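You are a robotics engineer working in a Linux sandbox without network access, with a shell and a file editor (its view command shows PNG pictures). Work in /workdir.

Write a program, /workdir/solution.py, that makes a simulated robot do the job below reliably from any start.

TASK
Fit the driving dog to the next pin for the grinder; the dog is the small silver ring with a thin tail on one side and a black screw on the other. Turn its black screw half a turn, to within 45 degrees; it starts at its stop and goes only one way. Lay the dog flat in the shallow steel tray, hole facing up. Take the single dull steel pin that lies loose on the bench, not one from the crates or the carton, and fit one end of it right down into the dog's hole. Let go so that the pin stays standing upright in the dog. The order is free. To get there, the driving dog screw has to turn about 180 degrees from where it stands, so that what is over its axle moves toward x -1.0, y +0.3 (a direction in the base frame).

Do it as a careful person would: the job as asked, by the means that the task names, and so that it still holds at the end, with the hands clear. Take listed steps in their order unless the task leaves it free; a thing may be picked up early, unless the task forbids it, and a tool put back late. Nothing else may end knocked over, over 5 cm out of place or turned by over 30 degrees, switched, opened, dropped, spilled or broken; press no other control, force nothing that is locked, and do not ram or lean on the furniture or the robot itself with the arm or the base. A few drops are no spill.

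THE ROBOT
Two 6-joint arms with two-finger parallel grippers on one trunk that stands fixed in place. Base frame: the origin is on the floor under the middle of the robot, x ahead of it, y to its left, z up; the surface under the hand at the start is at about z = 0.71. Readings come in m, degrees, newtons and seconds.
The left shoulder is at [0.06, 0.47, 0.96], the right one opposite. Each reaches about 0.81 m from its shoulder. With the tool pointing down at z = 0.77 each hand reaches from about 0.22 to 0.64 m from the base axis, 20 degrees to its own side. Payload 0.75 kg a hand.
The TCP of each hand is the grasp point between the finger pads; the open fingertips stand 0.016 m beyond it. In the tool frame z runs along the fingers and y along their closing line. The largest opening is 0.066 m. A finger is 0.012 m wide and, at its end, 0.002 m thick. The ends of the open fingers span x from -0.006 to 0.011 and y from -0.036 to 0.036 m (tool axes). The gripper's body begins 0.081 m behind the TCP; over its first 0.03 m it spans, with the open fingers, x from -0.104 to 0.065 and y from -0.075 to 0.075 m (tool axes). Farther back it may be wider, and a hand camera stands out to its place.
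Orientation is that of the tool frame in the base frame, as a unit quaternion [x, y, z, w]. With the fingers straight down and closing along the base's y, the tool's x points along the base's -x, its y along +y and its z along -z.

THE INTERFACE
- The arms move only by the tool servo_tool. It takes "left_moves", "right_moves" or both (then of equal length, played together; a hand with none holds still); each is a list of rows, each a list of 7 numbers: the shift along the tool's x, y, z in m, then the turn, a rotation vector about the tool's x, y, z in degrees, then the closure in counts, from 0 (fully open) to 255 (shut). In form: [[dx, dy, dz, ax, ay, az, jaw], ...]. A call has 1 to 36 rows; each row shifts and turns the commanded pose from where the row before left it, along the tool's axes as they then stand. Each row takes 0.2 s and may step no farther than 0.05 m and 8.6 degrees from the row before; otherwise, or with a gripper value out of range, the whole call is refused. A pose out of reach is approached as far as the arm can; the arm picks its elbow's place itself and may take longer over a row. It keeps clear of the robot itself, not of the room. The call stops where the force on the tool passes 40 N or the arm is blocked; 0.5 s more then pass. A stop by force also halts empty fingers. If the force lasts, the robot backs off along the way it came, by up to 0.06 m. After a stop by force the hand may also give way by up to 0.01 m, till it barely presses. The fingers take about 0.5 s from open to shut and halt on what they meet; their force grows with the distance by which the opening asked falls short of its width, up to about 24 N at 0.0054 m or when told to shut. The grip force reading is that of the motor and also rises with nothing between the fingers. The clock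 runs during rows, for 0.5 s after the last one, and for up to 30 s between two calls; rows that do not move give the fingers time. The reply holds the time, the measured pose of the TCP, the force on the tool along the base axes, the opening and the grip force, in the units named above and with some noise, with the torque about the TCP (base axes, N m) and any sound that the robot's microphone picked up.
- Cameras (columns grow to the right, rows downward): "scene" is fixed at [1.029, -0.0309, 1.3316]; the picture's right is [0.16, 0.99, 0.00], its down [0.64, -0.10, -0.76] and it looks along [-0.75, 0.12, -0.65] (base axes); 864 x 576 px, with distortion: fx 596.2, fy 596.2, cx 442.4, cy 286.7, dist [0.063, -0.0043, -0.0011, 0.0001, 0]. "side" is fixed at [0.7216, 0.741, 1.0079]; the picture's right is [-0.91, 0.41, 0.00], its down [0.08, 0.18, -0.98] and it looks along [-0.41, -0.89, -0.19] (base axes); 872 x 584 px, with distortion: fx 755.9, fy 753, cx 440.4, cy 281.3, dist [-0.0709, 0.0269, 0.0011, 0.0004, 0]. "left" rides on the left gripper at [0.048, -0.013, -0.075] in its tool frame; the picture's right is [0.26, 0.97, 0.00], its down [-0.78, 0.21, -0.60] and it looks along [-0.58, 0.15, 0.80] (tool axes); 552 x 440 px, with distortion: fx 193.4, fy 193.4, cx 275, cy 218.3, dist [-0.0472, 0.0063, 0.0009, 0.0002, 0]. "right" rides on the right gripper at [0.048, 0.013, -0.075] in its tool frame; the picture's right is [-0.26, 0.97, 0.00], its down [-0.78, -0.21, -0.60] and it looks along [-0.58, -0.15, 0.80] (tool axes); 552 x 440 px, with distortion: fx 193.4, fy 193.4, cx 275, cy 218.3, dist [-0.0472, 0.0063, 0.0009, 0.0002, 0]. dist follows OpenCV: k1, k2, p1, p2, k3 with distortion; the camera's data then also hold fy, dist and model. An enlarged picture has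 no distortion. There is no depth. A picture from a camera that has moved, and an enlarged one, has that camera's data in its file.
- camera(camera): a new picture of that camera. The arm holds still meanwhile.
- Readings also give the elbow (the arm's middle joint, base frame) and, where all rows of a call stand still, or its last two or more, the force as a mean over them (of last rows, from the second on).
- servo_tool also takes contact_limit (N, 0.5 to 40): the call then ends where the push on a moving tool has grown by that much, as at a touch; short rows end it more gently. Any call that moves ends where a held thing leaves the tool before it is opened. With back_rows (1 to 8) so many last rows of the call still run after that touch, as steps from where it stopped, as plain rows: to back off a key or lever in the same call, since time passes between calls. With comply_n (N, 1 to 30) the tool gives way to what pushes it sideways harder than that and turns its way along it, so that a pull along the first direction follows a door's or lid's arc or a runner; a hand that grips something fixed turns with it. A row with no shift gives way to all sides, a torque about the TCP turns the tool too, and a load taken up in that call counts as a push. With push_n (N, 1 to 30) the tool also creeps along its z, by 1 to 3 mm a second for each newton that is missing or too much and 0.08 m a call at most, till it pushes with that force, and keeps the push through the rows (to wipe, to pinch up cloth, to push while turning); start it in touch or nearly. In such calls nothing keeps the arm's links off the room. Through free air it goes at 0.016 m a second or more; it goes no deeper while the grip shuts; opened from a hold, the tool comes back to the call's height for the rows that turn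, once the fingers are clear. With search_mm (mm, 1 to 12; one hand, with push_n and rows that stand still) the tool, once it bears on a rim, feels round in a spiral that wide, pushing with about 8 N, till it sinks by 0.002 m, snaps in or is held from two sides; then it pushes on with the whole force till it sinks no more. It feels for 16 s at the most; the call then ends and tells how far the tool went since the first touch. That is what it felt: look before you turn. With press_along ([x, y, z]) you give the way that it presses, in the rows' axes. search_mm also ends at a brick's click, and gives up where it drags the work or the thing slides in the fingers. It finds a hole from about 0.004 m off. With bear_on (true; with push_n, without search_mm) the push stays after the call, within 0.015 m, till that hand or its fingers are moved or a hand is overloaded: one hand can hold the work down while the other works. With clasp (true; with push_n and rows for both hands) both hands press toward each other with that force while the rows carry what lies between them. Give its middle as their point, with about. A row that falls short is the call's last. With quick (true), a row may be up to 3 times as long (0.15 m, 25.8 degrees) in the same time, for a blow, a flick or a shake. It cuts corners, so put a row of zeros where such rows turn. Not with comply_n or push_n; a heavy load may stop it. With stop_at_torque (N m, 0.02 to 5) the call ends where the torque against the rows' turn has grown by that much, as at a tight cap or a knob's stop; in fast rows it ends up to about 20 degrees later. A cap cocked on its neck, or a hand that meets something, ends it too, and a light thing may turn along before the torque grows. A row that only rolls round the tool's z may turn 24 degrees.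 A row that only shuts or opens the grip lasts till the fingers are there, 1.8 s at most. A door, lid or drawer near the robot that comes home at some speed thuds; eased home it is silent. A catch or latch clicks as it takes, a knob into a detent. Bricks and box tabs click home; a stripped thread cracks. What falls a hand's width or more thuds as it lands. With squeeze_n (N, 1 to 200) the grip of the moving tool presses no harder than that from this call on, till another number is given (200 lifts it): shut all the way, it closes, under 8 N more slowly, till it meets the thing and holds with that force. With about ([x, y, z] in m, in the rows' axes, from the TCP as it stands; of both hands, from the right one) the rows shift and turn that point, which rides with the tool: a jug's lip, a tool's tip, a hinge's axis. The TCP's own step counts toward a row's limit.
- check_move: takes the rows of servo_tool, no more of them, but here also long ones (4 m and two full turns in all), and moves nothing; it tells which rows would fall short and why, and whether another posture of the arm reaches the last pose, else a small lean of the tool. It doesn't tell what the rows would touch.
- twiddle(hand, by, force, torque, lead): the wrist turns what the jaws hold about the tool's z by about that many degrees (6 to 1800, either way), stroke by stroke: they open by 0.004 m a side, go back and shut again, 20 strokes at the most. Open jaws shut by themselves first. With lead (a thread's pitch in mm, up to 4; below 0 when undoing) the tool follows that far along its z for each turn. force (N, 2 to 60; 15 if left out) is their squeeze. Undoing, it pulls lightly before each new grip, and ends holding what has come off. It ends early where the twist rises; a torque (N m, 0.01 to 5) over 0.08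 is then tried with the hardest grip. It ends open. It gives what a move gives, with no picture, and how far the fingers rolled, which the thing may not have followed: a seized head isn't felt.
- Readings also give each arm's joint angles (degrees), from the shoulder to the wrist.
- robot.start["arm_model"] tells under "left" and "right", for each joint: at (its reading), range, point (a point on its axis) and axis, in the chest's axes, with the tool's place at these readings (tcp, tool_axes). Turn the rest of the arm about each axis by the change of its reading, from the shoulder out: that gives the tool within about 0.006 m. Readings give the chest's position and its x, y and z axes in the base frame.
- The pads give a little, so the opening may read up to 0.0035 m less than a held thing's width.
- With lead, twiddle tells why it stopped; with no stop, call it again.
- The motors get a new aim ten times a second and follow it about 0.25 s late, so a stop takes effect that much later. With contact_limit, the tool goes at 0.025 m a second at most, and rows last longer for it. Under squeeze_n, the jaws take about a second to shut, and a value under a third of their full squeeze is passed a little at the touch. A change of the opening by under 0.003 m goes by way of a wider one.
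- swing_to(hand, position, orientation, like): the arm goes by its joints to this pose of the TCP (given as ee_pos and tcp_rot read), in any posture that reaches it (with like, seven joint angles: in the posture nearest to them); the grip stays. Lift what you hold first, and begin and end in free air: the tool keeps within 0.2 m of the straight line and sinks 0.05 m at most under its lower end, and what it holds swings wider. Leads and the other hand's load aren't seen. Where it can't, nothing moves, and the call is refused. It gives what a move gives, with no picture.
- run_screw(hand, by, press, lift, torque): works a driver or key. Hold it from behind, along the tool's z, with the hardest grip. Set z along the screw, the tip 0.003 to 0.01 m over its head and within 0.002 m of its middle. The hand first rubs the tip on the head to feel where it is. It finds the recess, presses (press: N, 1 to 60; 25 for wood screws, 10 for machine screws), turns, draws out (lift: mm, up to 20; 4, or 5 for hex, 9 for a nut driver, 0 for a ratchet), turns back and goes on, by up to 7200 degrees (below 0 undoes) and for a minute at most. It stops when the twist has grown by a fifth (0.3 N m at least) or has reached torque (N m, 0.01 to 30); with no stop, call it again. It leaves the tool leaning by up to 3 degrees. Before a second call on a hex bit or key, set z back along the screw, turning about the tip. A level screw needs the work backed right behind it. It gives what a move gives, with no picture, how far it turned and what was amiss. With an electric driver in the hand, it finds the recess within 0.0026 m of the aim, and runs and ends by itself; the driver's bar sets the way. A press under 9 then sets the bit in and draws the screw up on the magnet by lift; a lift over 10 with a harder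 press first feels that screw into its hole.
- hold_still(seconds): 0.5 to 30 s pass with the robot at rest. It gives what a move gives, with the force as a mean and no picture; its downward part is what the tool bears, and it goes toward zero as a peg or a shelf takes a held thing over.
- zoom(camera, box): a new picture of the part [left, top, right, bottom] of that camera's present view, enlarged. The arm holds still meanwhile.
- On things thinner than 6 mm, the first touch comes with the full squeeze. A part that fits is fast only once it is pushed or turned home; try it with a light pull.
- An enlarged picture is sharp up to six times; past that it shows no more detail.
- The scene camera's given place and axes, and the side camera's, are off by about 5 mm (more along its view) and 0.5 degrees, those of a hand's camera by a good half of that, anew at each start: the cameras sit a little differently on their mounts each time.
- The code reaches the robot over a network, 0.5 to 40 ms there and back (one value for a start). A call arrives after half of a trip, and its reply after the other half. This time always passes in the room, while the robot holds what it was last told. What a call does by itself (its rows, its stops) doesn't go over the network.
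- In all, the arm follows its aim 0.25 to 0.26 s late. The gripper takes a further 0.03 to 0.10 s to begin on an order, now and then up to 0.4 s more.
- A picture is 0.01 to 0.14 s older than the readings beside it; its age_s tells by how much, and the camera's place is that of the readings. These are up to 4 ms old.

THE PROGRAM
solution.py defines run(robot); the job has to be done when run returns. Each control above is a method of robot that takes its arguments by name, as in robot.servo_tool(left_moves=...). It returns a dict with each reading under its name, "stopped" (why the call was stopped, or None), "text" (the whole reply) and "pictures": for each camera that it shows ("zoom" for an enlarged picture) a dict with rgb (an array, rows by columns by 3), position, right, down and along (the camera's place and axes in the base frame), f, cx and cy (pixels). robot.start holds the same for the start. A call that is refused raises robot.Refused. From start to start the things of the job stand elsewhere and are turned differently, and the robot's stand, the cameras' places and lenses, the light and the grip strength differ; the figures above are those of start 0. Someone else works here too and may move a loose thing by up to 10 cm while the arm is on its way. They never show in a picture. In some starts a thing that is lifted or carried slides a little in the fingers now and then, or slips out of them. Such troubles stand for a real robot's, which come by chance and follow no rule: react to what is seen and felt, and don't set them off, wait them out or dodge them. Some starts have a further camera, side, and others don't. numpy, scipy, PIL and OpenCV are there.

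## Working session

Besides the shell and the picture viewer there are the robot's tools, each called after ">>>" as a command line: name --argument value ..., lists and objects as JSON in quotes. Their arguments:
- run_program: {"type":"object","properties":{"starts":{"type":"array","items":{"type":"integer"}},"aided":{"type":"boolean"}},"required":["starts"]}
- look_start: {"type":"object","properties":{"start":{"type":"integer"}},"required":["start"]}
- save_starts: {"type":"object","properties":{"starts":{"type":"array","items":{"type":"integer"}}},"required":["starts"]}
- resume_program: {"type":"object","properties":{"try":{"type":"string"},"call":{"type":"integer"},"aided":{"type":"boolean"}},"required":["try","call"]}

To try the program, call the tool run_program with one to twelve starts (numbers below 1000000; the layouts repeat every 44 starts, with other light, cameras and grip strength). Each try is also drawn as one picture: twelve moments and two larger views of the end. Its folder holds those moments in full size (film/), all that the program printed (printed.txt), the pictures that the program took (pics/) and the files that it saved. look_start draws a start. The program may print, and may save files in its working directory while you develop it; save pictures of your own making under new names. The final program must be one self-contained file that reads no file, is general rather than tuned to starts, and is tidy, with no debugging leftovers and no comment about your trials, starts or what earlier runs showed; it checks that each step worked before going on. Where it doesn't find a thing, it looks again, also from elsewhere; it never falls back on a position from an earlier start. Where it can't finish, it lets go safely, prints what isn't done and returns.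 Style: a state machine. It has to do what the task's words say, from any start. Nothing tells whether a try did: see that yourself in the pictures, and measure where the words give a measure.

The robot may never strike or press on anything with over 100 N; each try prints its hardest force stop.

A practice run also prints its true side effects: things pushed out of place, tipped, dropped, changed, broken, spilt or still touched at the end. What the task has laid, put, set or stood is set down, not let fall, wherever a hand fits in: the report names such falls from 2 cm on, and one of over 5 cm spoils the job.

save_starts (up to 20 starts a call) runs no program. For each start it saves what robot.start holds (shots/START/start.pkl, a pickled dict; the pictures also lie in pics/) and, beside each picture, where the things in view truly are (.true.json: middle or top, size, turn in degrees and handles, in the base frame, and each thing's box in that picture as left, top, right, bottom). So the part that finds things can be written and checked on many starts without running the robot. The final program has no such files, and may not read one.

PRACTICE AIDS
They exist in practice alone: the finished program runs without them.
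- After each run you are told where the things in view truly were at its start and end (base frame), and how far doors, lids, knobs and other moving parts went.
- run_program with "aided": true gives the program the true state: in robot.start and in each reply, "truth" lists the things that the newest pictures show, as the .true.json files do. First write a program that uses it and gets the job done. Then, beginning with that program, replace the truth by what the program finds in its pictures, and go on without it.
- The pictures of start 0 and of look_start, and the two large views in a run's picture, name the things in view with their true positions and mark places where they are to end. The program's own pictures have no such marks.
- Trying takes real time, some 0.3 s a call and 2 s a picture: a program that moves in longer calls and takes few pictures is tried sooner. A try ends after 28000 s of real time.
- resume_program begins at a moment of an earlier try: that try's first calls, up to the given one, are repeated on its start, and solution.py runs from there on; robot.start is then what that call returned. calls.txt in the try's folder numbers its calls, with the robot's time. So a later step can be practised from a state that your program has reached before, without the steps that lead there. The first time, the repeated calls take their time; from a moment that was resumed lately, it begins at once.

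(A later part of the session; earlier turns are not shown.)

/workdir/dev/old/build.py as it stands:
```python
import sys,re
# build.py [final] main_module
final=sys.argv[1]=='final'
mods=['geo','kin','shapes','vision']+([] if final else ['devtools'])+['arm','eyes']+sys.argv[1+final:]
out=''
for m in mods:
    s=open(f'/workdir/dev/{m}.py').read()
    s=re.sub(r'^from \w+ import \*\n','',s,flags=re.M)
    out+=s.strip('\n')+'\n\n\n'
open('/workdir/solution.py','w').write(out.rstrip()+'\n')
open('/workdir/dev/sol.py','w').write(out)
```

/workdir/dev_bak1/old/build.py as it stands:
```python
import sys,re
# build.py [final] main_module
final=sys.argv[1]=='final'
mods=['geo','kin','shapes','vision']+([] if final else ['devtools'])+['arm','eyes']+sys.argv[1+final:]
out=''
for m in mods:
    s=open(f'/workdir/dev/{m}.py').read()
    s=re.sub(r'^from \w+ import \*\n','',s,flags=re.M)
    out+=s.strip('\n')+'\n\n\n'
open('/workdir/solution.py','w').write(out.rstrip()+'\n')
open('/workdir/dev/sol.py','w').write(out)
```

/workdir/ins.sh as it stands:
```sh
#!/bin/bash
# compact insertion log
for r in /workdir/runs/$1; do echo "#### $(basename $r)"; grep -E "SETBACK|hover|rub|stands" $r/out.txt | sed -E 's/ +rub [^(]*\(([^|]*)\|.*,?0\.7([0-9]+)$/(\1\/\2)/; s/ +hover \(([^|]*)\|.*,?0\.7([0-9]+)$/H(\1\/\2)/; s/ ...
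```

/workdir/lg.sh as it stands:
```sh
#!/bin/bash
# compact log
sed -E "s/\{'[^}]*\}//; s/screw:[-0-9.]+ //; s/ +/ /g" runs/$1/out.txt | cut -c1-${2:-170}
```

```bash
cd /workdir; ./ins.sh "038_*"
```

```text
#### 038_start10
SETBACK OFFER_SCREW the right arm was stopped: stopped in row 16 (right hand): the held thing left the tool; the commanded pose is now the measured one H(-3.6 -0.5 4.1/3) (-2.1 -0.2 -0.9/25) (-3.7 -0.3 -3.8/22) (-1.5 0.1 -5.6/2) (-0.7 0.2 -7.7/18) (-0.8 0.2 -9.0/17) (-1.5 -0.2 -10.7/16) (-1.6 -0.5 -13.2/14) (-0.2 -0.5 -13.3/14) (0.3 -0.8 -13.8/14)  stands [-0.63 -0.68 0.2 -0.07 0.17 0. ] 
#### 038_start11
H(-3.2 0.3 4.4/3) (-2.9 -0.5 -0.1/26) (-2.4 -0.9 -3.7/22) (-1.0 -0.5 -4.8/21) (-0.6 -1.5 -6.6/2) (-0.3 -1.5 -8.5/18) (0.1 -1.6 -9.9/17) (-0.7 -2.2 -12.7/15) (0.6 -0.5 -13.3/14) (-0.1 -1.4 -13.5/14)  stands [-0.27 -0.01 0.5 0.1 0.07 0. ] 
#### 038_start12
SETBACK REACH no hand can take the pin where it lies SETBACK REACH no hand can take the pin where it lies SETBACK REACH the pin doesn't show where it was SETBACK REACH no hand can take the pin where it lies SETBACK REACH no hand can take the pin where it lies SETBACK REACH the pin doesn't show where it was SETBACK REACH no hand can take the pin where it lies SETBACK REACH no hand can take the pin where it lies 
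#### 038_start13
H(-2.6 0.1 4.5/3) (-2.8 0.4 0.4/26) (-1.9 0.4 0.1/26) (-0.3 1.3 -1.2/24) (-0.7 0.4 -2.0/24) (-0.0 0.7 -2.1/24) (-0.1 -0.3 -3.7/22) (-1.3 1.3 -6.3/2) (-0.7 1.0 -7.6/19) (0.3 0.7 -9.2/18) (0.1 0.5 -9.8/17) (-0.8 1.6 -12.2/15) (-1.7 1.6 -13.6/14) (1.0 0.3 -13.4/14) (-0.7 1.1 -13.5/14)  stands [ 0.13 -0.27 0.53 -0. 0.33 0. ] 
#### 038_start2
H(-2.4 -0.6 4.0/3) (-4.0 -0.8 1.4/27) (-1.4 0.1 0.7/26) (-2.0 0.1 -1.4/24) (-0.8 0.3 -2.1/23) (-2.2 0.2 -3.4/22) (-1.6 -0.6 -4.2/21) (-1.4 -0.7 -6.0/2) (-1.4 -0.5 -7.7/18) (-0.4 0.3 -8.1/19) (-0.4 0.2 -9.3/17) (-1.1 1.0 -12.3/15) (-0.7 0.1 -13.0/14) (-0.0 0.6 -13.5/14) (-0.1 -0.2 -13.4/14)  stands [ 0.01 -0. 0.64 0.31 -0.1 0. ] 
#### 038_start5
H(-2.1 0.0 3.7/3) (-2.2 0.1 -1.0/25) (-1.7 -0.0 -0.9/25) (-2.7 -0.7 -3.9/22) (1.0 -0.9 -2.7/24) (-2.4 -2.1 -6.8/2) (-0.4 -1.4 -7.8/19) (-0.2 -1.1 -9.1/18) (-1.4 -3.2 -12.2/15) (0.1 -1.0 -13.5/14) (-0.7 -0.8 -13.0/14) (-0.5 -0.6 -13.6/14)  stands [-0.06 0.34 1.03 -0. 0.24 -0. ] 
#### 038_start6
H(-3.0 -0.5 4.7/31) (-2.3 1.7 -0.2/26) (-0.2 0.5 -2.6/24) (-0.6 -0.2 -5.6/21) (-0.1 -0.7 -6.8/2) (0.2 -0.1 -8.2/19) (0.5 -0.8 -10.0/17) (1.0 -1.6 -12.5/15) (-0.1 0.5 -13.5/14) (0.1 -0.1 -13.7/14)  stands [-0.92 1.89 1.49 -1.53 -0.98 -0. ] 
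#### 038_start8
H(-2.5 -0.5 4.4/3) (-2.4 -0.2 0.2/26) (-1.9 0.6 -0.2/26) (-3.0 -1.4 -5.6/2) (-0.7 -0.5 -7.5/19) (-0.3 -0.8 -8.8/18) (-0.2 -0.5 -10.4/16) (-0.3 -0.9 -13.4/14) (0.8 -0.6 -13.5/14) (0.2 0.2 -13.4/14)  stands [0.17 0.12 1.4 0.19 0.07 0. ] 
```

```bash
cd /workdir; ./lg.sh 038_start10 190 | sed -n '1,/TURN_SCREW/p' | grep -vE "sight|candidate|travel" | tail -32;  V=runs/038_start10/v; ls $V | grep dog.jpg | tr '\n' ' '
```

```text
 [3] scene tray q=0.69 seen=1.00 off [-0.2 2.2 -8.6 0. 0.4 0.9]
 [4] scene dog q=0.76 seen=1.00 off [ 0.8 -0.1 0.7 -0.1 -0.6 -4.3]
 [5] scene pin q=0.81 seen=1.00 off [ 1.4 -0.2 1.5 0. 0.5 0.1]
 [6] left tray q=0.70 seen=0.96 off [ 3.7 -17.6 16.5 -4.1 2.3 3.5]
 [7] right tray q=0.77 seen=0.63 off [ -6.9 -7.3 -14.5 -1. 2.2 0.7]
== CHOOSE c=8 t=0 [0.0659, 0.0659] dog:[0.267, 0.034, 0.717],y76.0,t0,0.71 pin:[0.429, -0.178, 0.716],y-4.0,t0,0.71
== REACH c=8 t=0 [0.0659, 0.0659] dog:[0.267, 0.034, 0.717],y76.0,t0,0.71 pin:[0.429, -0.178, 0.716],y-4.0,t0,0.71
 pick right dog True 6.7 [ 52.84 37.01 101.14 -113.54 -33.12 72.62] [ 0.56 0.32 -0.77] [-3.35 -1.93 12.07]
 [8] right dog q=0.66 seen=1.00 off [19.4 0.9 4.6 0.4 -0.7 -0.7]
== GRIP c=14 t=32 [0.0659, 0.0659] dog:[0.267, 0.034, 0.717],y76.0,t0,0.71 pin:[0.429, -0.178, 0.716],y-4.0,t0,0.71
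 [9] right dog q=0.68 seen=1.00 off [ 0.7 -0. 0.2 0. 0.2 0.1]
 at [ 0.61 0.37 -0.22 0.13 -0.01 0.03]
 [10] right dog q=0.75 seen=0.94 off [ 0. -0.9 0.4 -0.4 0.2 -0. ]
== CHOOSE c=21 t=43 [0.0659, 0.0331] dog:[0.268, 0.034, 0.759],y76.0,t1,0.752 pin:[0.429, -0.178, 0.716],y-4.0,t0,0.71
== OFFER_SCREW c=21 t=43 [0.0659, 0.0331] dog:[0.268, 0.034, 0.759],y76.0,t1,0.752 pin:[0.429, -0.178, 0.716],y-4.0,t0,0.71
SETBACK OFFER_SCREW the right arm was stopped: stopped in row 16 (right hand): the held thing left the tool; the commanded pose is now the measured one
== RECOVER c=23 t=48 [0.0659, 0.0] dog:[0.317, 0.006, 0.717],y36.0,t180,0.71 pin:[0.429, -0.178, 0.716],y-4.0,t0,0.71
== SURVEY c=27 t=54 [0.0659, 0.0659] dog:[0.317, 0.006, 0.717],y36.0,t180,0.71 pin:[0.429, -0.178, 0.716],y-4.0,t0,0.71
 [11] scene dog q=0.77 seen=1.00 off [-1.8 0.5 -1.2 0. -0.3 -3.8]
== CHOOSE c=29 t=54 [0.0659, 0.0659] dog:[0.317, 0.006, 0.717],y36.0,t180,0.71 pin:[0.429, -0.178, 0.716],y-4.0,t0,0.71
== REACH c=29 t=54 [0.0659, 0.0659] dog:[0.317, 0.006, 0.717],y36.0,t180,0.71 pin:[0.429, -0.178, 0.716],y-4.0,t0,0.71
 pick right dog True 5.9 [ 67.45 33.39 100.24 -36.72 27.15 62.62] [ 0.5 0. -0.87] [-2.33 0. 12.48]
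 [12] right dog q=0.74 seen=1.00 off [ 1.8 -2.3 -0.7 -0.4 -0. 0.4]
== GRIP c=32 t=63 [0.0659, 0.0659] dog:[0.317, 0.006, 0.717],y36.0,t180,0.71 pin:[0.429, -0.178, 0.716],y-4.0,t0,0.71
 [13] right dog q=0.64 seen=1.00 off [ 0.7 0.4 -0.2 -0. -0.1 0.1]
 at [-0.59 0.58 -0.51 0.09 0.13 -0.04]
 [14] right dog q=0.78 seen=0.93 off [ 1.2 -0.2 0.7 -0. -0.3 0. ]
== CHOOSE c=39 t=74 [0.0659, 0.0328] dog:[0.318, 0.006, 0.758],y37.0,t180,0.751 pin:[0.429, -0.178, 0.716],y-4.0,t0,0.71
== OFFER_SCREW c=39 t=74 [0.0659, 0.0328] dog:[0.318, 0.006, 0.758],y37.0,t180,0.751 pin:[0.429, -0.178, 0.716],y-4.0,t0,0.71
 [15] right dog q=0.75 seen=0.93 off [ 0. 0.1 -0. -0.1 -0. -0.1]
 meeting [358.93 -0.49 757.87] [0. 0.91 0.42]
== TURN_SCREW c=42 t=82 [0.0659, 0.0328] dog:[0.353, -0.017, 0.75],y90.0,t155,0.729 pin:[0.429, -0.178, 0.716],y-4.0,t0,0.71
004_scene_dog.jpg 008_right_dog.jpg 009_right_dog.jpg 010_right_dog.jpg 011_scene_dog.jpg 012_right_dog.jpg 013_right_dog.jpg 014_right_dog.jpg 015_right_dog.jpg 016_left_dog.jpg 017_left_dog.jpg 018_left_dog.jpg 019_left_dog.jpg 020_right_dog.jpg 022_right_dog.jpg 023_right_dog.jpg 024_right_dog.jpg 029_left_dog.jpg 030_scene_dog.jpg 031_right_dog.jpg 
```

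```bash
cd /workdir; ./lg.sh 038_start12 130 | grep -E "pin |==|SETBACK" | sed -E 's/ dog:.*//' | head -60
```

```text
== PREPARE c=0 t=0 {} [0.0661, 0.0661]
== SURVEY c=2 t=0 {} [0.0661, 0.0661]
 candidate pin 0.52 [ 232. -198.5 716. ] 84.0
 [5] scene pin q=0.55 seen=1.00 off [-0.9 -0.3 0. -0.8 0.1 -0.1]
 candidate pin 0.37 [537. 24. 716.] 175.5
 [6] scene pin q=0.21 seen=0.77 off [-23.1 2.4 -10.5 0. 0. 0.3]
 candidate pin 0.36 [ 505.5 -104. 716. ] 177.0
 [7] scene pin q=0.28 seen=0.63 off [11.2 0.5 -1.3 -0. -0. -0.4]
 candidate pin 0.34 [ 460.5 -100.5 716. ] 177.0
 [8] scene pin q=0.83 seen=0.38 off [ 30.6 -3.5 -19. -0. -0.1 -1.3]
 sight scene pin [ 0. 0. 0.17 0.76 -0.08 -0. ] 0.7
== CHOOSE c=11 t=0 [0.0661, 0.0661]
== REACH c=11 t=0 [0.0661, 0.0661]
== GRIP c=16 t=32 [0.0661, 0.0661]
== CHOOSE c=23 t=43 [0.0661, 0.0333]
== OFFER_SCREW c=23 t=43 [0.0661, 0.0333]
== TURN_SCREW c=26 t=50 [0.0661, 0.0333]
== CHOOSE c=55 t=111 [0.0661, 0.0329]
== LAY_DOG c=55 t=111 [0.0661, 0.0329]
== CHOOSE c=71 t=146 [0.0661, 0.0661]
== REACH c=71 t=146 [0.0661, 0.0661]
SETBACK REACH no hand can take the pin where it lies
== RECOVER c=71 t=146 [0.0661, 0.0661]
== SURVEY c=71 t=146 [0.0661, 0.0661]
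 candidate pin 0.37 [514.5 34.5 716. ] 175.5
 [24] scene pin q=0.35 seen=0.76 off [ -6. 1.5 -35.8 -0. -0.2 -0.1]
 candidate pin 0.33 [ 235. -255.5 716. ] 94.5
 [25] scene pin q=0.18 seen=1.00 off [ 6.8 3.5 3.2 -1.9 -0.1 -1.2]
 candidate pin 0.31 [217. 135.5 716. ] 88.5
 [26] scene pin q=0.04 seen=1.00 off [-2.8 1.7 -2.8 1.1 -0. 0.3]
 candidate pin 0.28 [217. 84. 716.] 93.0
 [27] scene pin q=0.10 seen=1.00 off [-5.8 0.4 -6.3 -1.4 -0.1 -1.1]
 candidate pin 0.32 [478.5 46.5 716. ] 174.0
 [28] left pin q=0.44 seen=0.63 off [ 0.3 -9.9 9.7 -0.1 -1.4 0.3]
 candidate pin 0.3 [594.5 -25.5 716. ] 82.5
 [29] left pin q=0.57 seen=0.90 off [-10. -16. 13.2 3.3 -0.4 2. ]
 candidate pin 0.26 [399. -63. 716.] 94.5
 [30] left pin q=0.12 seen=0.58 off [ 5.5 -5.8 7.6 0.6 0.1 2.5]
 candidate pin 0.23 [516. -88.5 716. ] 171.0
 [31] left pin q=0.29 seen=0.64 off [ 2. -7.2 -14.7 0.5 3.4 -1.8]
 sight left pin [ 0. 0. -10.24 -3.33 0.38 0. ] 4.9
== CHOOSE c=81 t=146 [0.0661, 0.0661]
== REACH c=81 t=146 [0.0661, 0.0661]
SETBACK REACH no hand can take the pin where it lies
== RECOVER c=81 t=146 [0.0661, 0.0661]
== SURVEY c=81 t=146 [0.0661, 0.0661]
 candidate pin 0.37 [514.5 34.5 716. ] 175.5
 [32] scene pin q=0.25 seen=0.75 off [-12.6 2.1 -40.5 -0. -0.3 -0. ]
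 candidate pin 0.3 [ 235. -255.5 716. ] 94.5
 [33] scene pin q=0.20 seen=1.00 off [12.4 3.9 9.4 -0.7 -0.1 -0.4]
 candidate pin 0.29 [214. 135.5 716. ] 90.0
 [34] scene pin q=0.04 seen=1.00 off [-7.7 2.2 -8.5 0.4 -0. -0.2]
 candidate pin 0.28 [217. 84. 716.] 93.0
 [35] scene pin q=0.11 seen=1.00 off [-10.3 0.5 -8.9 -1. -0.1 -0.8]
 candidate pin 0.3 [480. 36. 716.] 174.0
 [36] left pin q=0.24 seen=1.00 off [ 2. 7.6 10.8 -0.2 -1.8 1.7]
 candidate pin 0.23 [597.5 -42. 716. ] 81.0
 [37] left pin q=0.62 seen=0.64 off [-9.2 -5.2 16.1 -1.1 0.2 2.2]
 candidate pin 0.21 [402. -25.5 716. ] 90.0
 [38] left pin q=0.46 seen=0.58 off [ 4.6 -10.5 9.8 1.5 0. -5.8]
```

```bash
cd /workdir/dev; wc -l *.py; cat build.py; cat ed.py
```

```text
   165 arm.py
    97 arm0.py
    29 build.py
    53 dbg.py
   129 devtools.py
     4 ed.py
    47 exp1.py
    85 exp2.py
    16 exp3.py
    34 exp4.py
    54 exp5.py
    62 exp6.py
    58 exp7.py
    33 exp8.py
    25 exp9.py
   234 eyes.py
    87 geo.py
   406 job.py
    87 kin.py
   257 plan.py
   173 shapes.py
  1780 sol.py
    16 t1.py
     7 t10.py
    13 t11.py
    34 t12.py
    28 t13.py
    12 t14.py
    24 t15.py
    17 t16.py
    18 t17.py
     7 t18.py
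    14 t19.py
    25 t2.py
    18 t3.py
    16 t4.py
    24 t5.py
    25 t6.py
    17 t7.py
    15 t8.py
    11 t9.py
    64 tplan.py
   233 vision.py
    12 vw.py
  4565 total
"""build.py [final] [stop=STATE] [ck=FILE] [exp=MODULE]"""
import sys,re,base64,zlib,ast
final='final' in sys.argv
opt=dict(a.split('=') for a in sys.argv[1:] if '=' in a)
mods=['geo','kin','shapes','vision']+([] if final else ['devtools'])+['arm','eyes','plan','job']+([opt['exp']] if 'exp' in opt else [])
out='';imports=set()
for m in mods:
    s=open(f'/workdir/dev/{m}.py').read()
    s=re.sub(r'^from \w+ import \*\n','',s,flags=re.M)
    if final:
        imports|=set(re.findall(r'^(?:from|import) .*$',s,flags=re.M))
        s=re.sub(r'^(?:from|import) .*\n','',s,flags=re.M)
        s=re.sub(r'^ *(trace|show|report|record)\(.*\n','',s,flags=re.M)
        s=re.sub(r'^.*# dev\n','',s,flags=re.M)
    out+=s.strip('\n')+'\n\n\n'
if final:
    third=sorted((i for i in imports if re.search('cv2|numpy|scipy',i)),key=lambda i:(i[0]=='f',i))
    std=sorted(imports-set(third),key=lambda i:(i[0]=='f',i))
    out=open('/workdir/dev/head.txt').read()+'\n'+'\n'.join(std)+'\n\n'+'\n'.join(third)+'\n\n'+out
    ast.parse(out)
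else:
    open('/workdir/dev/sol.py','w').write(out)
    out+='def run(robot):\n    _dev.update(robot=_Counted(robot), stop=%r)\n'%opt.get('stop')
    if 'ck' in opt:
        out+='    import base64, zlib\n    job, state = _restore(zlib.decompress(base64.b64decode(%r)))\n'%base64.b64encode(zlib.compress(open(opt['ck'],'rb').read()))
    else:
        out+='    job, state = Job(_dev["robot"]), State.PREPARE\n'
    out+='    with suppress(StopIteration):\n        '+('experiment(job, state)' if 'exp' in opt else 'job.run(state)')+'\n'
open('/workdir/solution.py','w').write(out.rstrip()+'\n')
def sub(f,a,b):
    f='/workdir/dev/'+f; s=open(f).read(); assert s.count(a)==1,(f,a,s.count(a)); open(f,'w').write(s.replace(a,b))
def between(f,a,b,new):
    f='/workdir/dev/'+f; s=open(f).read(); i=s.index(a); j=s.index(b,i); open(f,'w').write(s[:i]+new+s[j:])
```

```bash
cd /workdir/dev; cat job.py
```

```text
from plan import *
from collections import Counter
from contextlib import suppress
from enum import Enum

# --------------------------------------------------------------------------- the job

State = Enum("State", "PREPARE SURVEY CHOOSE REACH GRIP SET_ASIDE OFFER_SCREW TURN_SCREW LAY_DOG AIM_PIN LINE_UP "
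                      "ENTER SEAT RELEASE INSPECT RETAKE FINISH RECOVER GIVE_UP DONE")


class Job:
    """The state machine. Each state is the method of its name and returns the next state."""

    HALF_TURN = 180
    PARK = np.array([10., 5, 85, 0, 85, 0])
    MOST_SETBACKS, MOST_VISITS = 7, 50

    def __init__(self, robot):
        self.arms = {side: Arm(robot, side) for side in ("left", "right")}
        self.arms["left"].partner, self.arms["right"].partner = self.arms["right"], self.arms["left"]
        self.world = World(self.arms, View.of(robot.start["pictures"]["scene"]))
        self.eyes = Eyes(robot, self.arms, self.world)
        self.planner = Planner(self.arms, self.world)
        self.troubles = (Setback, robot.Refused)
        self.turned, self.releases, self.pin_stands = 0.0, [], False
        self.pick = self.bearing = self.mouth = None

    def run(self, state=State.PREPARE):
        visits, setbacks = Counter(), Counter()
        while state is not State.DONE:
            visits[state] += 1
            if visits[state] > self.MOST_VISITS or max(setbacks.values(), default=0) > self.MOST_SETBACKS:
                state = State.GIVE_UP
            report(self, state)
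            try:
                state = getattr(self, state.name.lower())()
            except self.troubles as trouble:
                print(f"{state.name}: {trouble}")
                trace("SETBACK", state.name, trouble)
                setbacks[state] += 1
                self.planner.variety = 2 * (setbacks[state] - 1)
                state = State.RECOVER

    # What is known

    @property
    def holder(self):
        return next((arm for arm in self.arms.values() if arm.load), None)

    @property
    def screw_turned(self):
        return self.turned > self.HALF_TURN - 15

    @property
    def dog_laid(self):
        return DOG in self.world.resting and self.world.in_tray(apply(self.world.resting[DOG], DOG.core), 0.004)

    @property
    def pin_released(self):
        return PIN in self.world.resting and angle(self.world.resting[PIN][:3, 0], -EZ) < 45

    @property
    def wanted(self):
        return PIN if self.screw_turned and self.dog_laid else DOG

    @property
    def missing(self):
        loads = [arm.load for arm in self.arms.values()]
        return [model for model in (TRAY, DOG, PIN) if model not in self.world.resting and model not in loads]

    @property
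    def foot(self):
        """The held pin's lower end, in mm from the mouth of the hole: toward the screw, aside and up."""
        return 1000 * apply(inv(self.mouth) @ self.holder.held, PIN.HALF * EX)

    # Shared steps

    def travel(self, arm, joints):
        if abs(joints - arm.joints).max() > 2:
            arm.anchor()
            arm.land(self.planner.route(arm, joints), 0.7 if arm.load else 1.0)
            trace("   travel", arm.side, joints, "miss", arm.joints - joints)
        if abs(joints - arm.joints).max() > 20:
            raise Setback(f"the {arm.side} arm did not arrive")

    def park(self, *arms):
        for arm in arms:
            if not arm.load:
                self.travel(arm, self.PARK)

    def watch(self, arm, target, elevation):
        """Bring an empty hand's camera to bear on a point, if that can be done."""
        viewpoint = None if arm.load else self.planner.viewpoint(arm, target, elevation)
        if viewpoint:
            self.travel(arm, viewpoint.joints)
        return bool(viewpoint)

    def lookouts(self):
        """The cameras to search with: first as they stand, then with the arms out of the way, then from close by."""
        yield from ("scene", "left", "right")
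        self.park(*self.arms.values())
        yield "scene"
        for x, y in ((0.4, 0.1), (0.55, 0.25), (0.6, -0.05), (0.32, 0.3)):
            for arm in self.arms.values():
                self.park(arm.partner)
                if self.watch(arm, np.array([x, y * np.sign(arm.chain.shoulder[1]), self.world.bench]), 65):
                    yield arm.side

    def confirm(self, model, *cameras):
        if not any(self.eyes.look(camera, model) for camera in cameras):
            self.world.forget(model)
            raise Setback(f"the {model.name} doesn't show where it was")

    def seize(self, arm, model):
        arm.set_opening(0)
        del self.world.resting[model]
        if not arm.grips(model.WIDTH):
            raise Setback(f"the fingers shut to {arm.opening:.4f} m, which isn't the {model.name}'s width")
        arm.load = model

    def check_load(self, arm):
        """See how the load now sits in the fingers."""
        fit = self.eyes.examine(arm.side, arm.load, arm.held, 3, 3)
        if fit:
            grasp = inv(arm.pose) @ fit.pose
            arm.grasp = squared(grasp) if arm.load is PIN else grasp

    def put_down(self, arm, place):
        model = arm.load
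        self.check_load(arm)
        arm.settle(raised(place, 0.01) @ inv(arm.grasp), 0.0015)
        self.check_load(arm)
        for depth in (0.002, 0.005, 0.008, 0.011):
            arm.line(raised(place, -depth) @ inv(arm.grasp), free=False)
            trace("   put", offset(place, arm.held))
            if (arm.held - place)[2, 3] > 0.0025 - depth:
                break
        self.world.assume(model, self.world.lying(model, arm.held), 4)
        arm.withdraw(0.08)
        self.confirm(model, arm.side, "scene")

    def standing(self, foot, lean):
        """The tool's pose that has the pin's foot at a place, counted as in foot, and its top leaning toward the screw."""
        place = apply(self.mouth, np.array(foot) / 1000)
        return upright(place, self.bearing, lean, heading(self.mouth[:3, 0])) @ inv(self.holder.grasp)

    def rub(self, ahead, aside, lean, press):
        self.holder.rub(self.standing((ahead, aside, self.foot[2]), lean), press)
        trace("      rub", ahead, aside, lean, *where(self))

    def regauge(self, doubt, end=PIN.HALF):
        """Correct by sight where the hole is in the holding arm's reckoning, and how the pin stands in its fingers."""
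        arm, astray = self.holder, pose(self.world.hole - self.mouth[:3, 3])
        gauged = self.eyes.gauge(astray @ arm.held, end, doubt)
        if gauged is None:
            raise Setback("no camera shows the pin and the dog together")
        shift = apply(arm.held, PIN.HALF * EX) - apply(gauged, PIN.HALF * EX)
        self.mouth[:3, 3] = self.world.hole + shift
        arm.grasp = inv(arm.pose) @ pose(shift) @ gauged

    # States

    def prepare(self):
        for arm in self.arms.values():
            self.eyes.fit_mount(arm)
        return State.SURVEY

    def survey(self):
        if not self.missing:
            return State.CHOOSE
        for camera in self.lookouts():
            self.eyes.find(camera, self.missing)
            if not self.missing:
                for arm in self.arms.values():
                    if arm.aim is None:
                        self.eyes.look(arm.side, TRAY)
                return State.CHOOSE
        raise Setback("not found: " + ", ".join(model.name for model in self.missing))

    def choose(self):
        if not self.holder:
            return State.REACH
        if self.holder.load is not self.wanted or not self.pick.working:
            return State.SET_ASIDE
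        if self.wanted is PIN:
            return State.AIM_PIN
        return State.LAY_DOG if self.screw_turned else State.OFFER_SCREW

    def reach(self):
        self.pick = pick = self.planner.pick(self.wanted)
        if not pick:
            model = self.wanted
            self.world.forget(model)
            raise Setback(f"no hand can take the {model.name} where it lies")
        trace("   pick", pick.arm.side, pick.model.name, pick.working, round(pick.cost, 1), pick.joints, pick.grip[:3, 2], 1000 * pick.grip[:3, 3])
        self.park(pick.arm.partner)
        self.travel(pick.arm, pick.joints)
        self.confirm(pick.model, pick.arm.side)
        return State.GRIP

    def grip(self):
        arm, model = self.pick.arm, self.pick.model
        planned = self.world.resting[model] @ self.pick.grip
        cost, joints = self.planner.picking(arm, model, planned[None])
        if np.isinf(cost[0]) or abs(joints[0] - arm.joints).max() > 40:
            return State.REACH
        arm.set_opening(model.WIDTH + SPARE)
        arm.settle(approach(planned)[1], 0.002)
        self.confirm(model, arm.side)
        lying = self.world.resting[model]
        if gap(lying @ self.pick.grip, planned)[0] > 0.005:
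            return State.GRIP
        arm.settle(lying @ self.pick.grip, tries=3)
        trace("   at", offset(arm.pose, lying @ self.pick.grip))
        self.seize(arm, model)
        self.world.vacated.append((model, lying))
        grasp = inv(arm.pose) @ lying
        arm.grasp = squared(grasp) if model is PIN else grasp
        arm.line(raised(arm.pose, LIFT))
        self.check_load(arm)
        return State.CHOOSE

    def set_aside(self):
        arm = self.holder
        onward = self.planner.onward(arm.load) if arm.load is self.wanted else [0, 0]
        spot = self.planner.put(arm, *self.planner.spots(arm.load, onward))
        if not spot:
            raise Setback(f"no place to put the {arm.load.name} down")
        self.park(arm.partner)
        self.travel(arm, spot[1])
        self.put_down(arm, spot[0])
        return State.CHOOSE

    def offer_screw(self):
        meeting = self.planner.meeting(self.holder, self.HALF_TURN - self.turned)
        if not meeting:
            return State.SET_ASIDE
        self.park(self.holder.partner)
        self.travel(self.holder, meeting.joints)
        self.check_load(self.holder)
        trace("   meeting", 1000 * self.holder.held[:3, 3], self.holder.held[:3, 0])
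        return State.TURN_SCREW

    def turn_screw(self):
        holder, turner = self.holder, self.holder.partner
        dog, degrees = holder.held, self.HALF_TURN - self.turned
        cost, joints, rolls = self.planner.turning(turner, dog[None], degrees)
        best = cheapest(cost[0], joints[0])
        if not best:
            raise Setback("the free hand can't reach the screw")
        roll = rolls[best.index]
        self.travel(turner, best.joints)
        for scatter, stance, opening in (((18, 3), on_screw(roll + 90, 0.02), WIDEST), ((3, 1.5), on_screw(roll, 0.02), 0.035),
                                         ((2, 0.2), on_screw(roll), 0.035), ((1, 0.2), on_screw(roll), 0)):
            fit = self.eyes.examine(turner.side, DOG, dog, *scatter)
            if fit:
                dog = fit.pose
            elif turner.opening > 0.05:
                raise Setback("the free hand's camera doesn't show the screw")
            turner.settle(dog @ stance, 0.0015 if opening else 0.0007)
            turner.set_opening(opening)
        if not turner.grips(2 * DOG.HEAD):
            raise Setback("the fingers missed the screw's head")
        for share in (0.25, 0.5, 0.75, 1):
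            before = inv(holder.pose) @ turner.pose
            try:
                turner.line(dog @ on_screw(roll + share * degrees), free=False)
            finally:
                if holder.grips(DOG.WIDTH):
                    self.turned += rotvec(inv(before) @ inv(holder.pose) @ turner.pose)[2]
            trace("   turned", round(self.turned, 1), turner.opening, holder.opening, truth_text(turner.reply.get("truth")))
            if not turner.grips(2 * DOG.HEAD):
                raise Setback("the fingers came off the screw's head")
        turner.withdraw(0.05)
        return State.CHOOSE

    def lay_dog(self):
        arm = self.holder
        self.park(arm.partner)
        self.check_load(arm)
        berth = self.planner.put(arm, *self.planner.berths())
        if not berth:
            return State.SET_ASIDE
        within_tray = inv(self.world.resting[TRAY]) @ berth[0]
        trace("   berth", 1000 * within_tray[:3, 3], heading(within_tray[:3, 0]))
        self.travel(arm, berth[1])
        self.confirm(TRAY, arm.side, "scene")
        berth = self.planner.put(arm, (self.world.resting[TRAY] @ within_tray)[None], 0)
        if not berth or abs(berth[1] - arm.joints).max() > 20:
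            return State.LAY_DOG
        arm.line(raised(berth[0], 0.03) @ inv(arm.grasp))
        self.put_down(arm, berth[0])
        return State.CHOOSE

    def aim_pin(self):
        arm, hole, screw = self.holder, self.world.hole, self.world.screw
        cost, joints, ways = self.planner.inserting(arm, hole[None], arm.grasp[None], screw)
        best = cheapest(cost[0, :, 0], joints[0, :, 0])
        if not best:
            return State.SET_ASIDE
        self.park(arm.partner)
        self.travel(arm, best.joints)
        self.watch(arm.partner, hole, 38)
        self.confirm(TRAY, arm.partner.side, "scene", arm.side)
        if not any([self.eyes.look(camera, DOG) for camera in (arm.partner.side, "scene", arm.side)]):
            self.confirm(DOG, arm.partner.side)
        if np.linalg.norm(self.world.hole - hole) > 0.015 or abs(wrap(self.world.screw - screw)) > 15 or not self.dog_laid:
            return State.CHOOSE
        self.check_load(arm)
        self.bearing, self.mouth = ways[best.index][0], flat(*self.world.hole, ways[best.index][1])
        return State.LINE_UP

    def line_up(self):
        self.holder.settle(self.standing((0, 0, 26), LEAN), 0.003)
        self.regauge((8, 8, 6))
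        for _ in range(3):
            self.holder.settle(self.standing((-3, 0, 13), LEAN), 0.002)
            self.regauge((2, 2, 0.7))
            if np.linalg.norm(self.foot - (-3, 0, 13)) < 4:
                return State.ENTER
        raise Setback("the pin doesn't come over the hole")

    def enter(self):
        """Dip the low edge of the leaning pin into the hole, and rub on till the hole has centred it."""
        self.holder.settle(self.standing((-3, 0, 4), LEAN))
        trace("      hover", *where(self))
        self.holder.line(self.standing((-3, 0, 0.5), LEAN), free=False)
        for ahead, aside in ((-2.5, 0), (-1.5, 0), (-0.5, 0), (0.5, 0), (-0.5, 1), (-0.5, -1), (1.5, 0), (-0.5, 2), (-0.5, -2)):
            self.rub(ahead, aside, LEAN, 1.5)
            if ahead > -1 and self.foot[2] < -3.5:
                break
        return State.SEAT

    def seat(self):
        """Right the pin as it sinks. The lean keeps its foot away from the screw's tip, which stands into the hole."""
        for lean in (11, 8, 5, 3, 1, 0, -1.5, 0, 1.5, 0):
            before = self.foot[2]
            self.rub(0, 0, lean, 2.5)
            if self.foot[2] > -1.5 or (lean == 0 and before - 0.7 < self.foot[2] < -12):
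                break
        if self.foot[2] < -9:
            self.regauge((5, 5, 5), -PIN.HALF)
        if self.foot[2] > -9 or np.linalg.norm(self.foot[:2]) > 8:
            raise Setback("the pin has not gone down the hole")
        return State.RELEASE

    def release(self):
        self.releases.append(self.holder.pose)
        self.world.assume(PIN, upright(self.world.hole - 2 * DOG.REST * EZ, self.bearing), 0)
        self.holder.withdraw(0.05)
        return State.INSPECT

    def inspect(self):
        seated = self.world.resting[PIN]
        gauged = self.eyes.gauge(seated, -PIN.HALF, (5, 5, 5))
        if gauged is None:
            self.world.forget(PIN)
            raise Setback("the pin doesn't show standing in the dog")
        trace("   stands", offset(seated, gauged))
        self.pin_stands = (gauged - seated)[2, 3] < 0.0035
        if self.pin_stands:
            return State.FINISH
        return State.RETAKE if len(self.releases) < 3 else State.GIVE_UP

    def retake(self):
        self.pick.arm.settle(self.releases[-1])
        self.seize(self.pick.arm, PIN)
        return State.SEAT

    def finish(self):
        self.park(self.pick.arm.partner, self.pick.arm)
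        print(f"Done: the screw is turned by {self.turned:.0f} degrees and the pin stands in the dog, in the tray.")
        return State.DONE

    def recover(self):
        for arm in self.arms.values():
            if arm.load and arm.opening < 0.004:
                arm.load = None
        for arm in self.arms.values():
            if not arm.load and arm.jaw:
                arm.withdraw(0.04)
        if arm := self.holder:
            lowest = apply(arm.held, arm.load.core)[:, 2].min() - self.world.bench
            if lowest < 0.03:
                arm.line(raised(arm.pose, LIFT - lowest), free=False)
        if self.pin_stands:
            return State.FINISH
        return State.INSPECT if self.pin_released else State.SURVEY

    def give_up(self):
        with suppress(*self.troubles):
            self.recover()
        with suppress(*self.troubles):
            if self.holder:
                self.set_aside()
        with suppress(*self.troubles):
            self.park(*self.arms.values())
        left = {"turning the screw": self.screw_turned, "laying the dog in the tray": self.dog_laid,
                "standing the pin in the dog": self.pin_stands}
        print("Stopped. Not done:", ", ".join(step for step, done in left.items() if not done) or "parking the arms")
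        return State.DONE


def run(robot):
    Job(robot).run()
```

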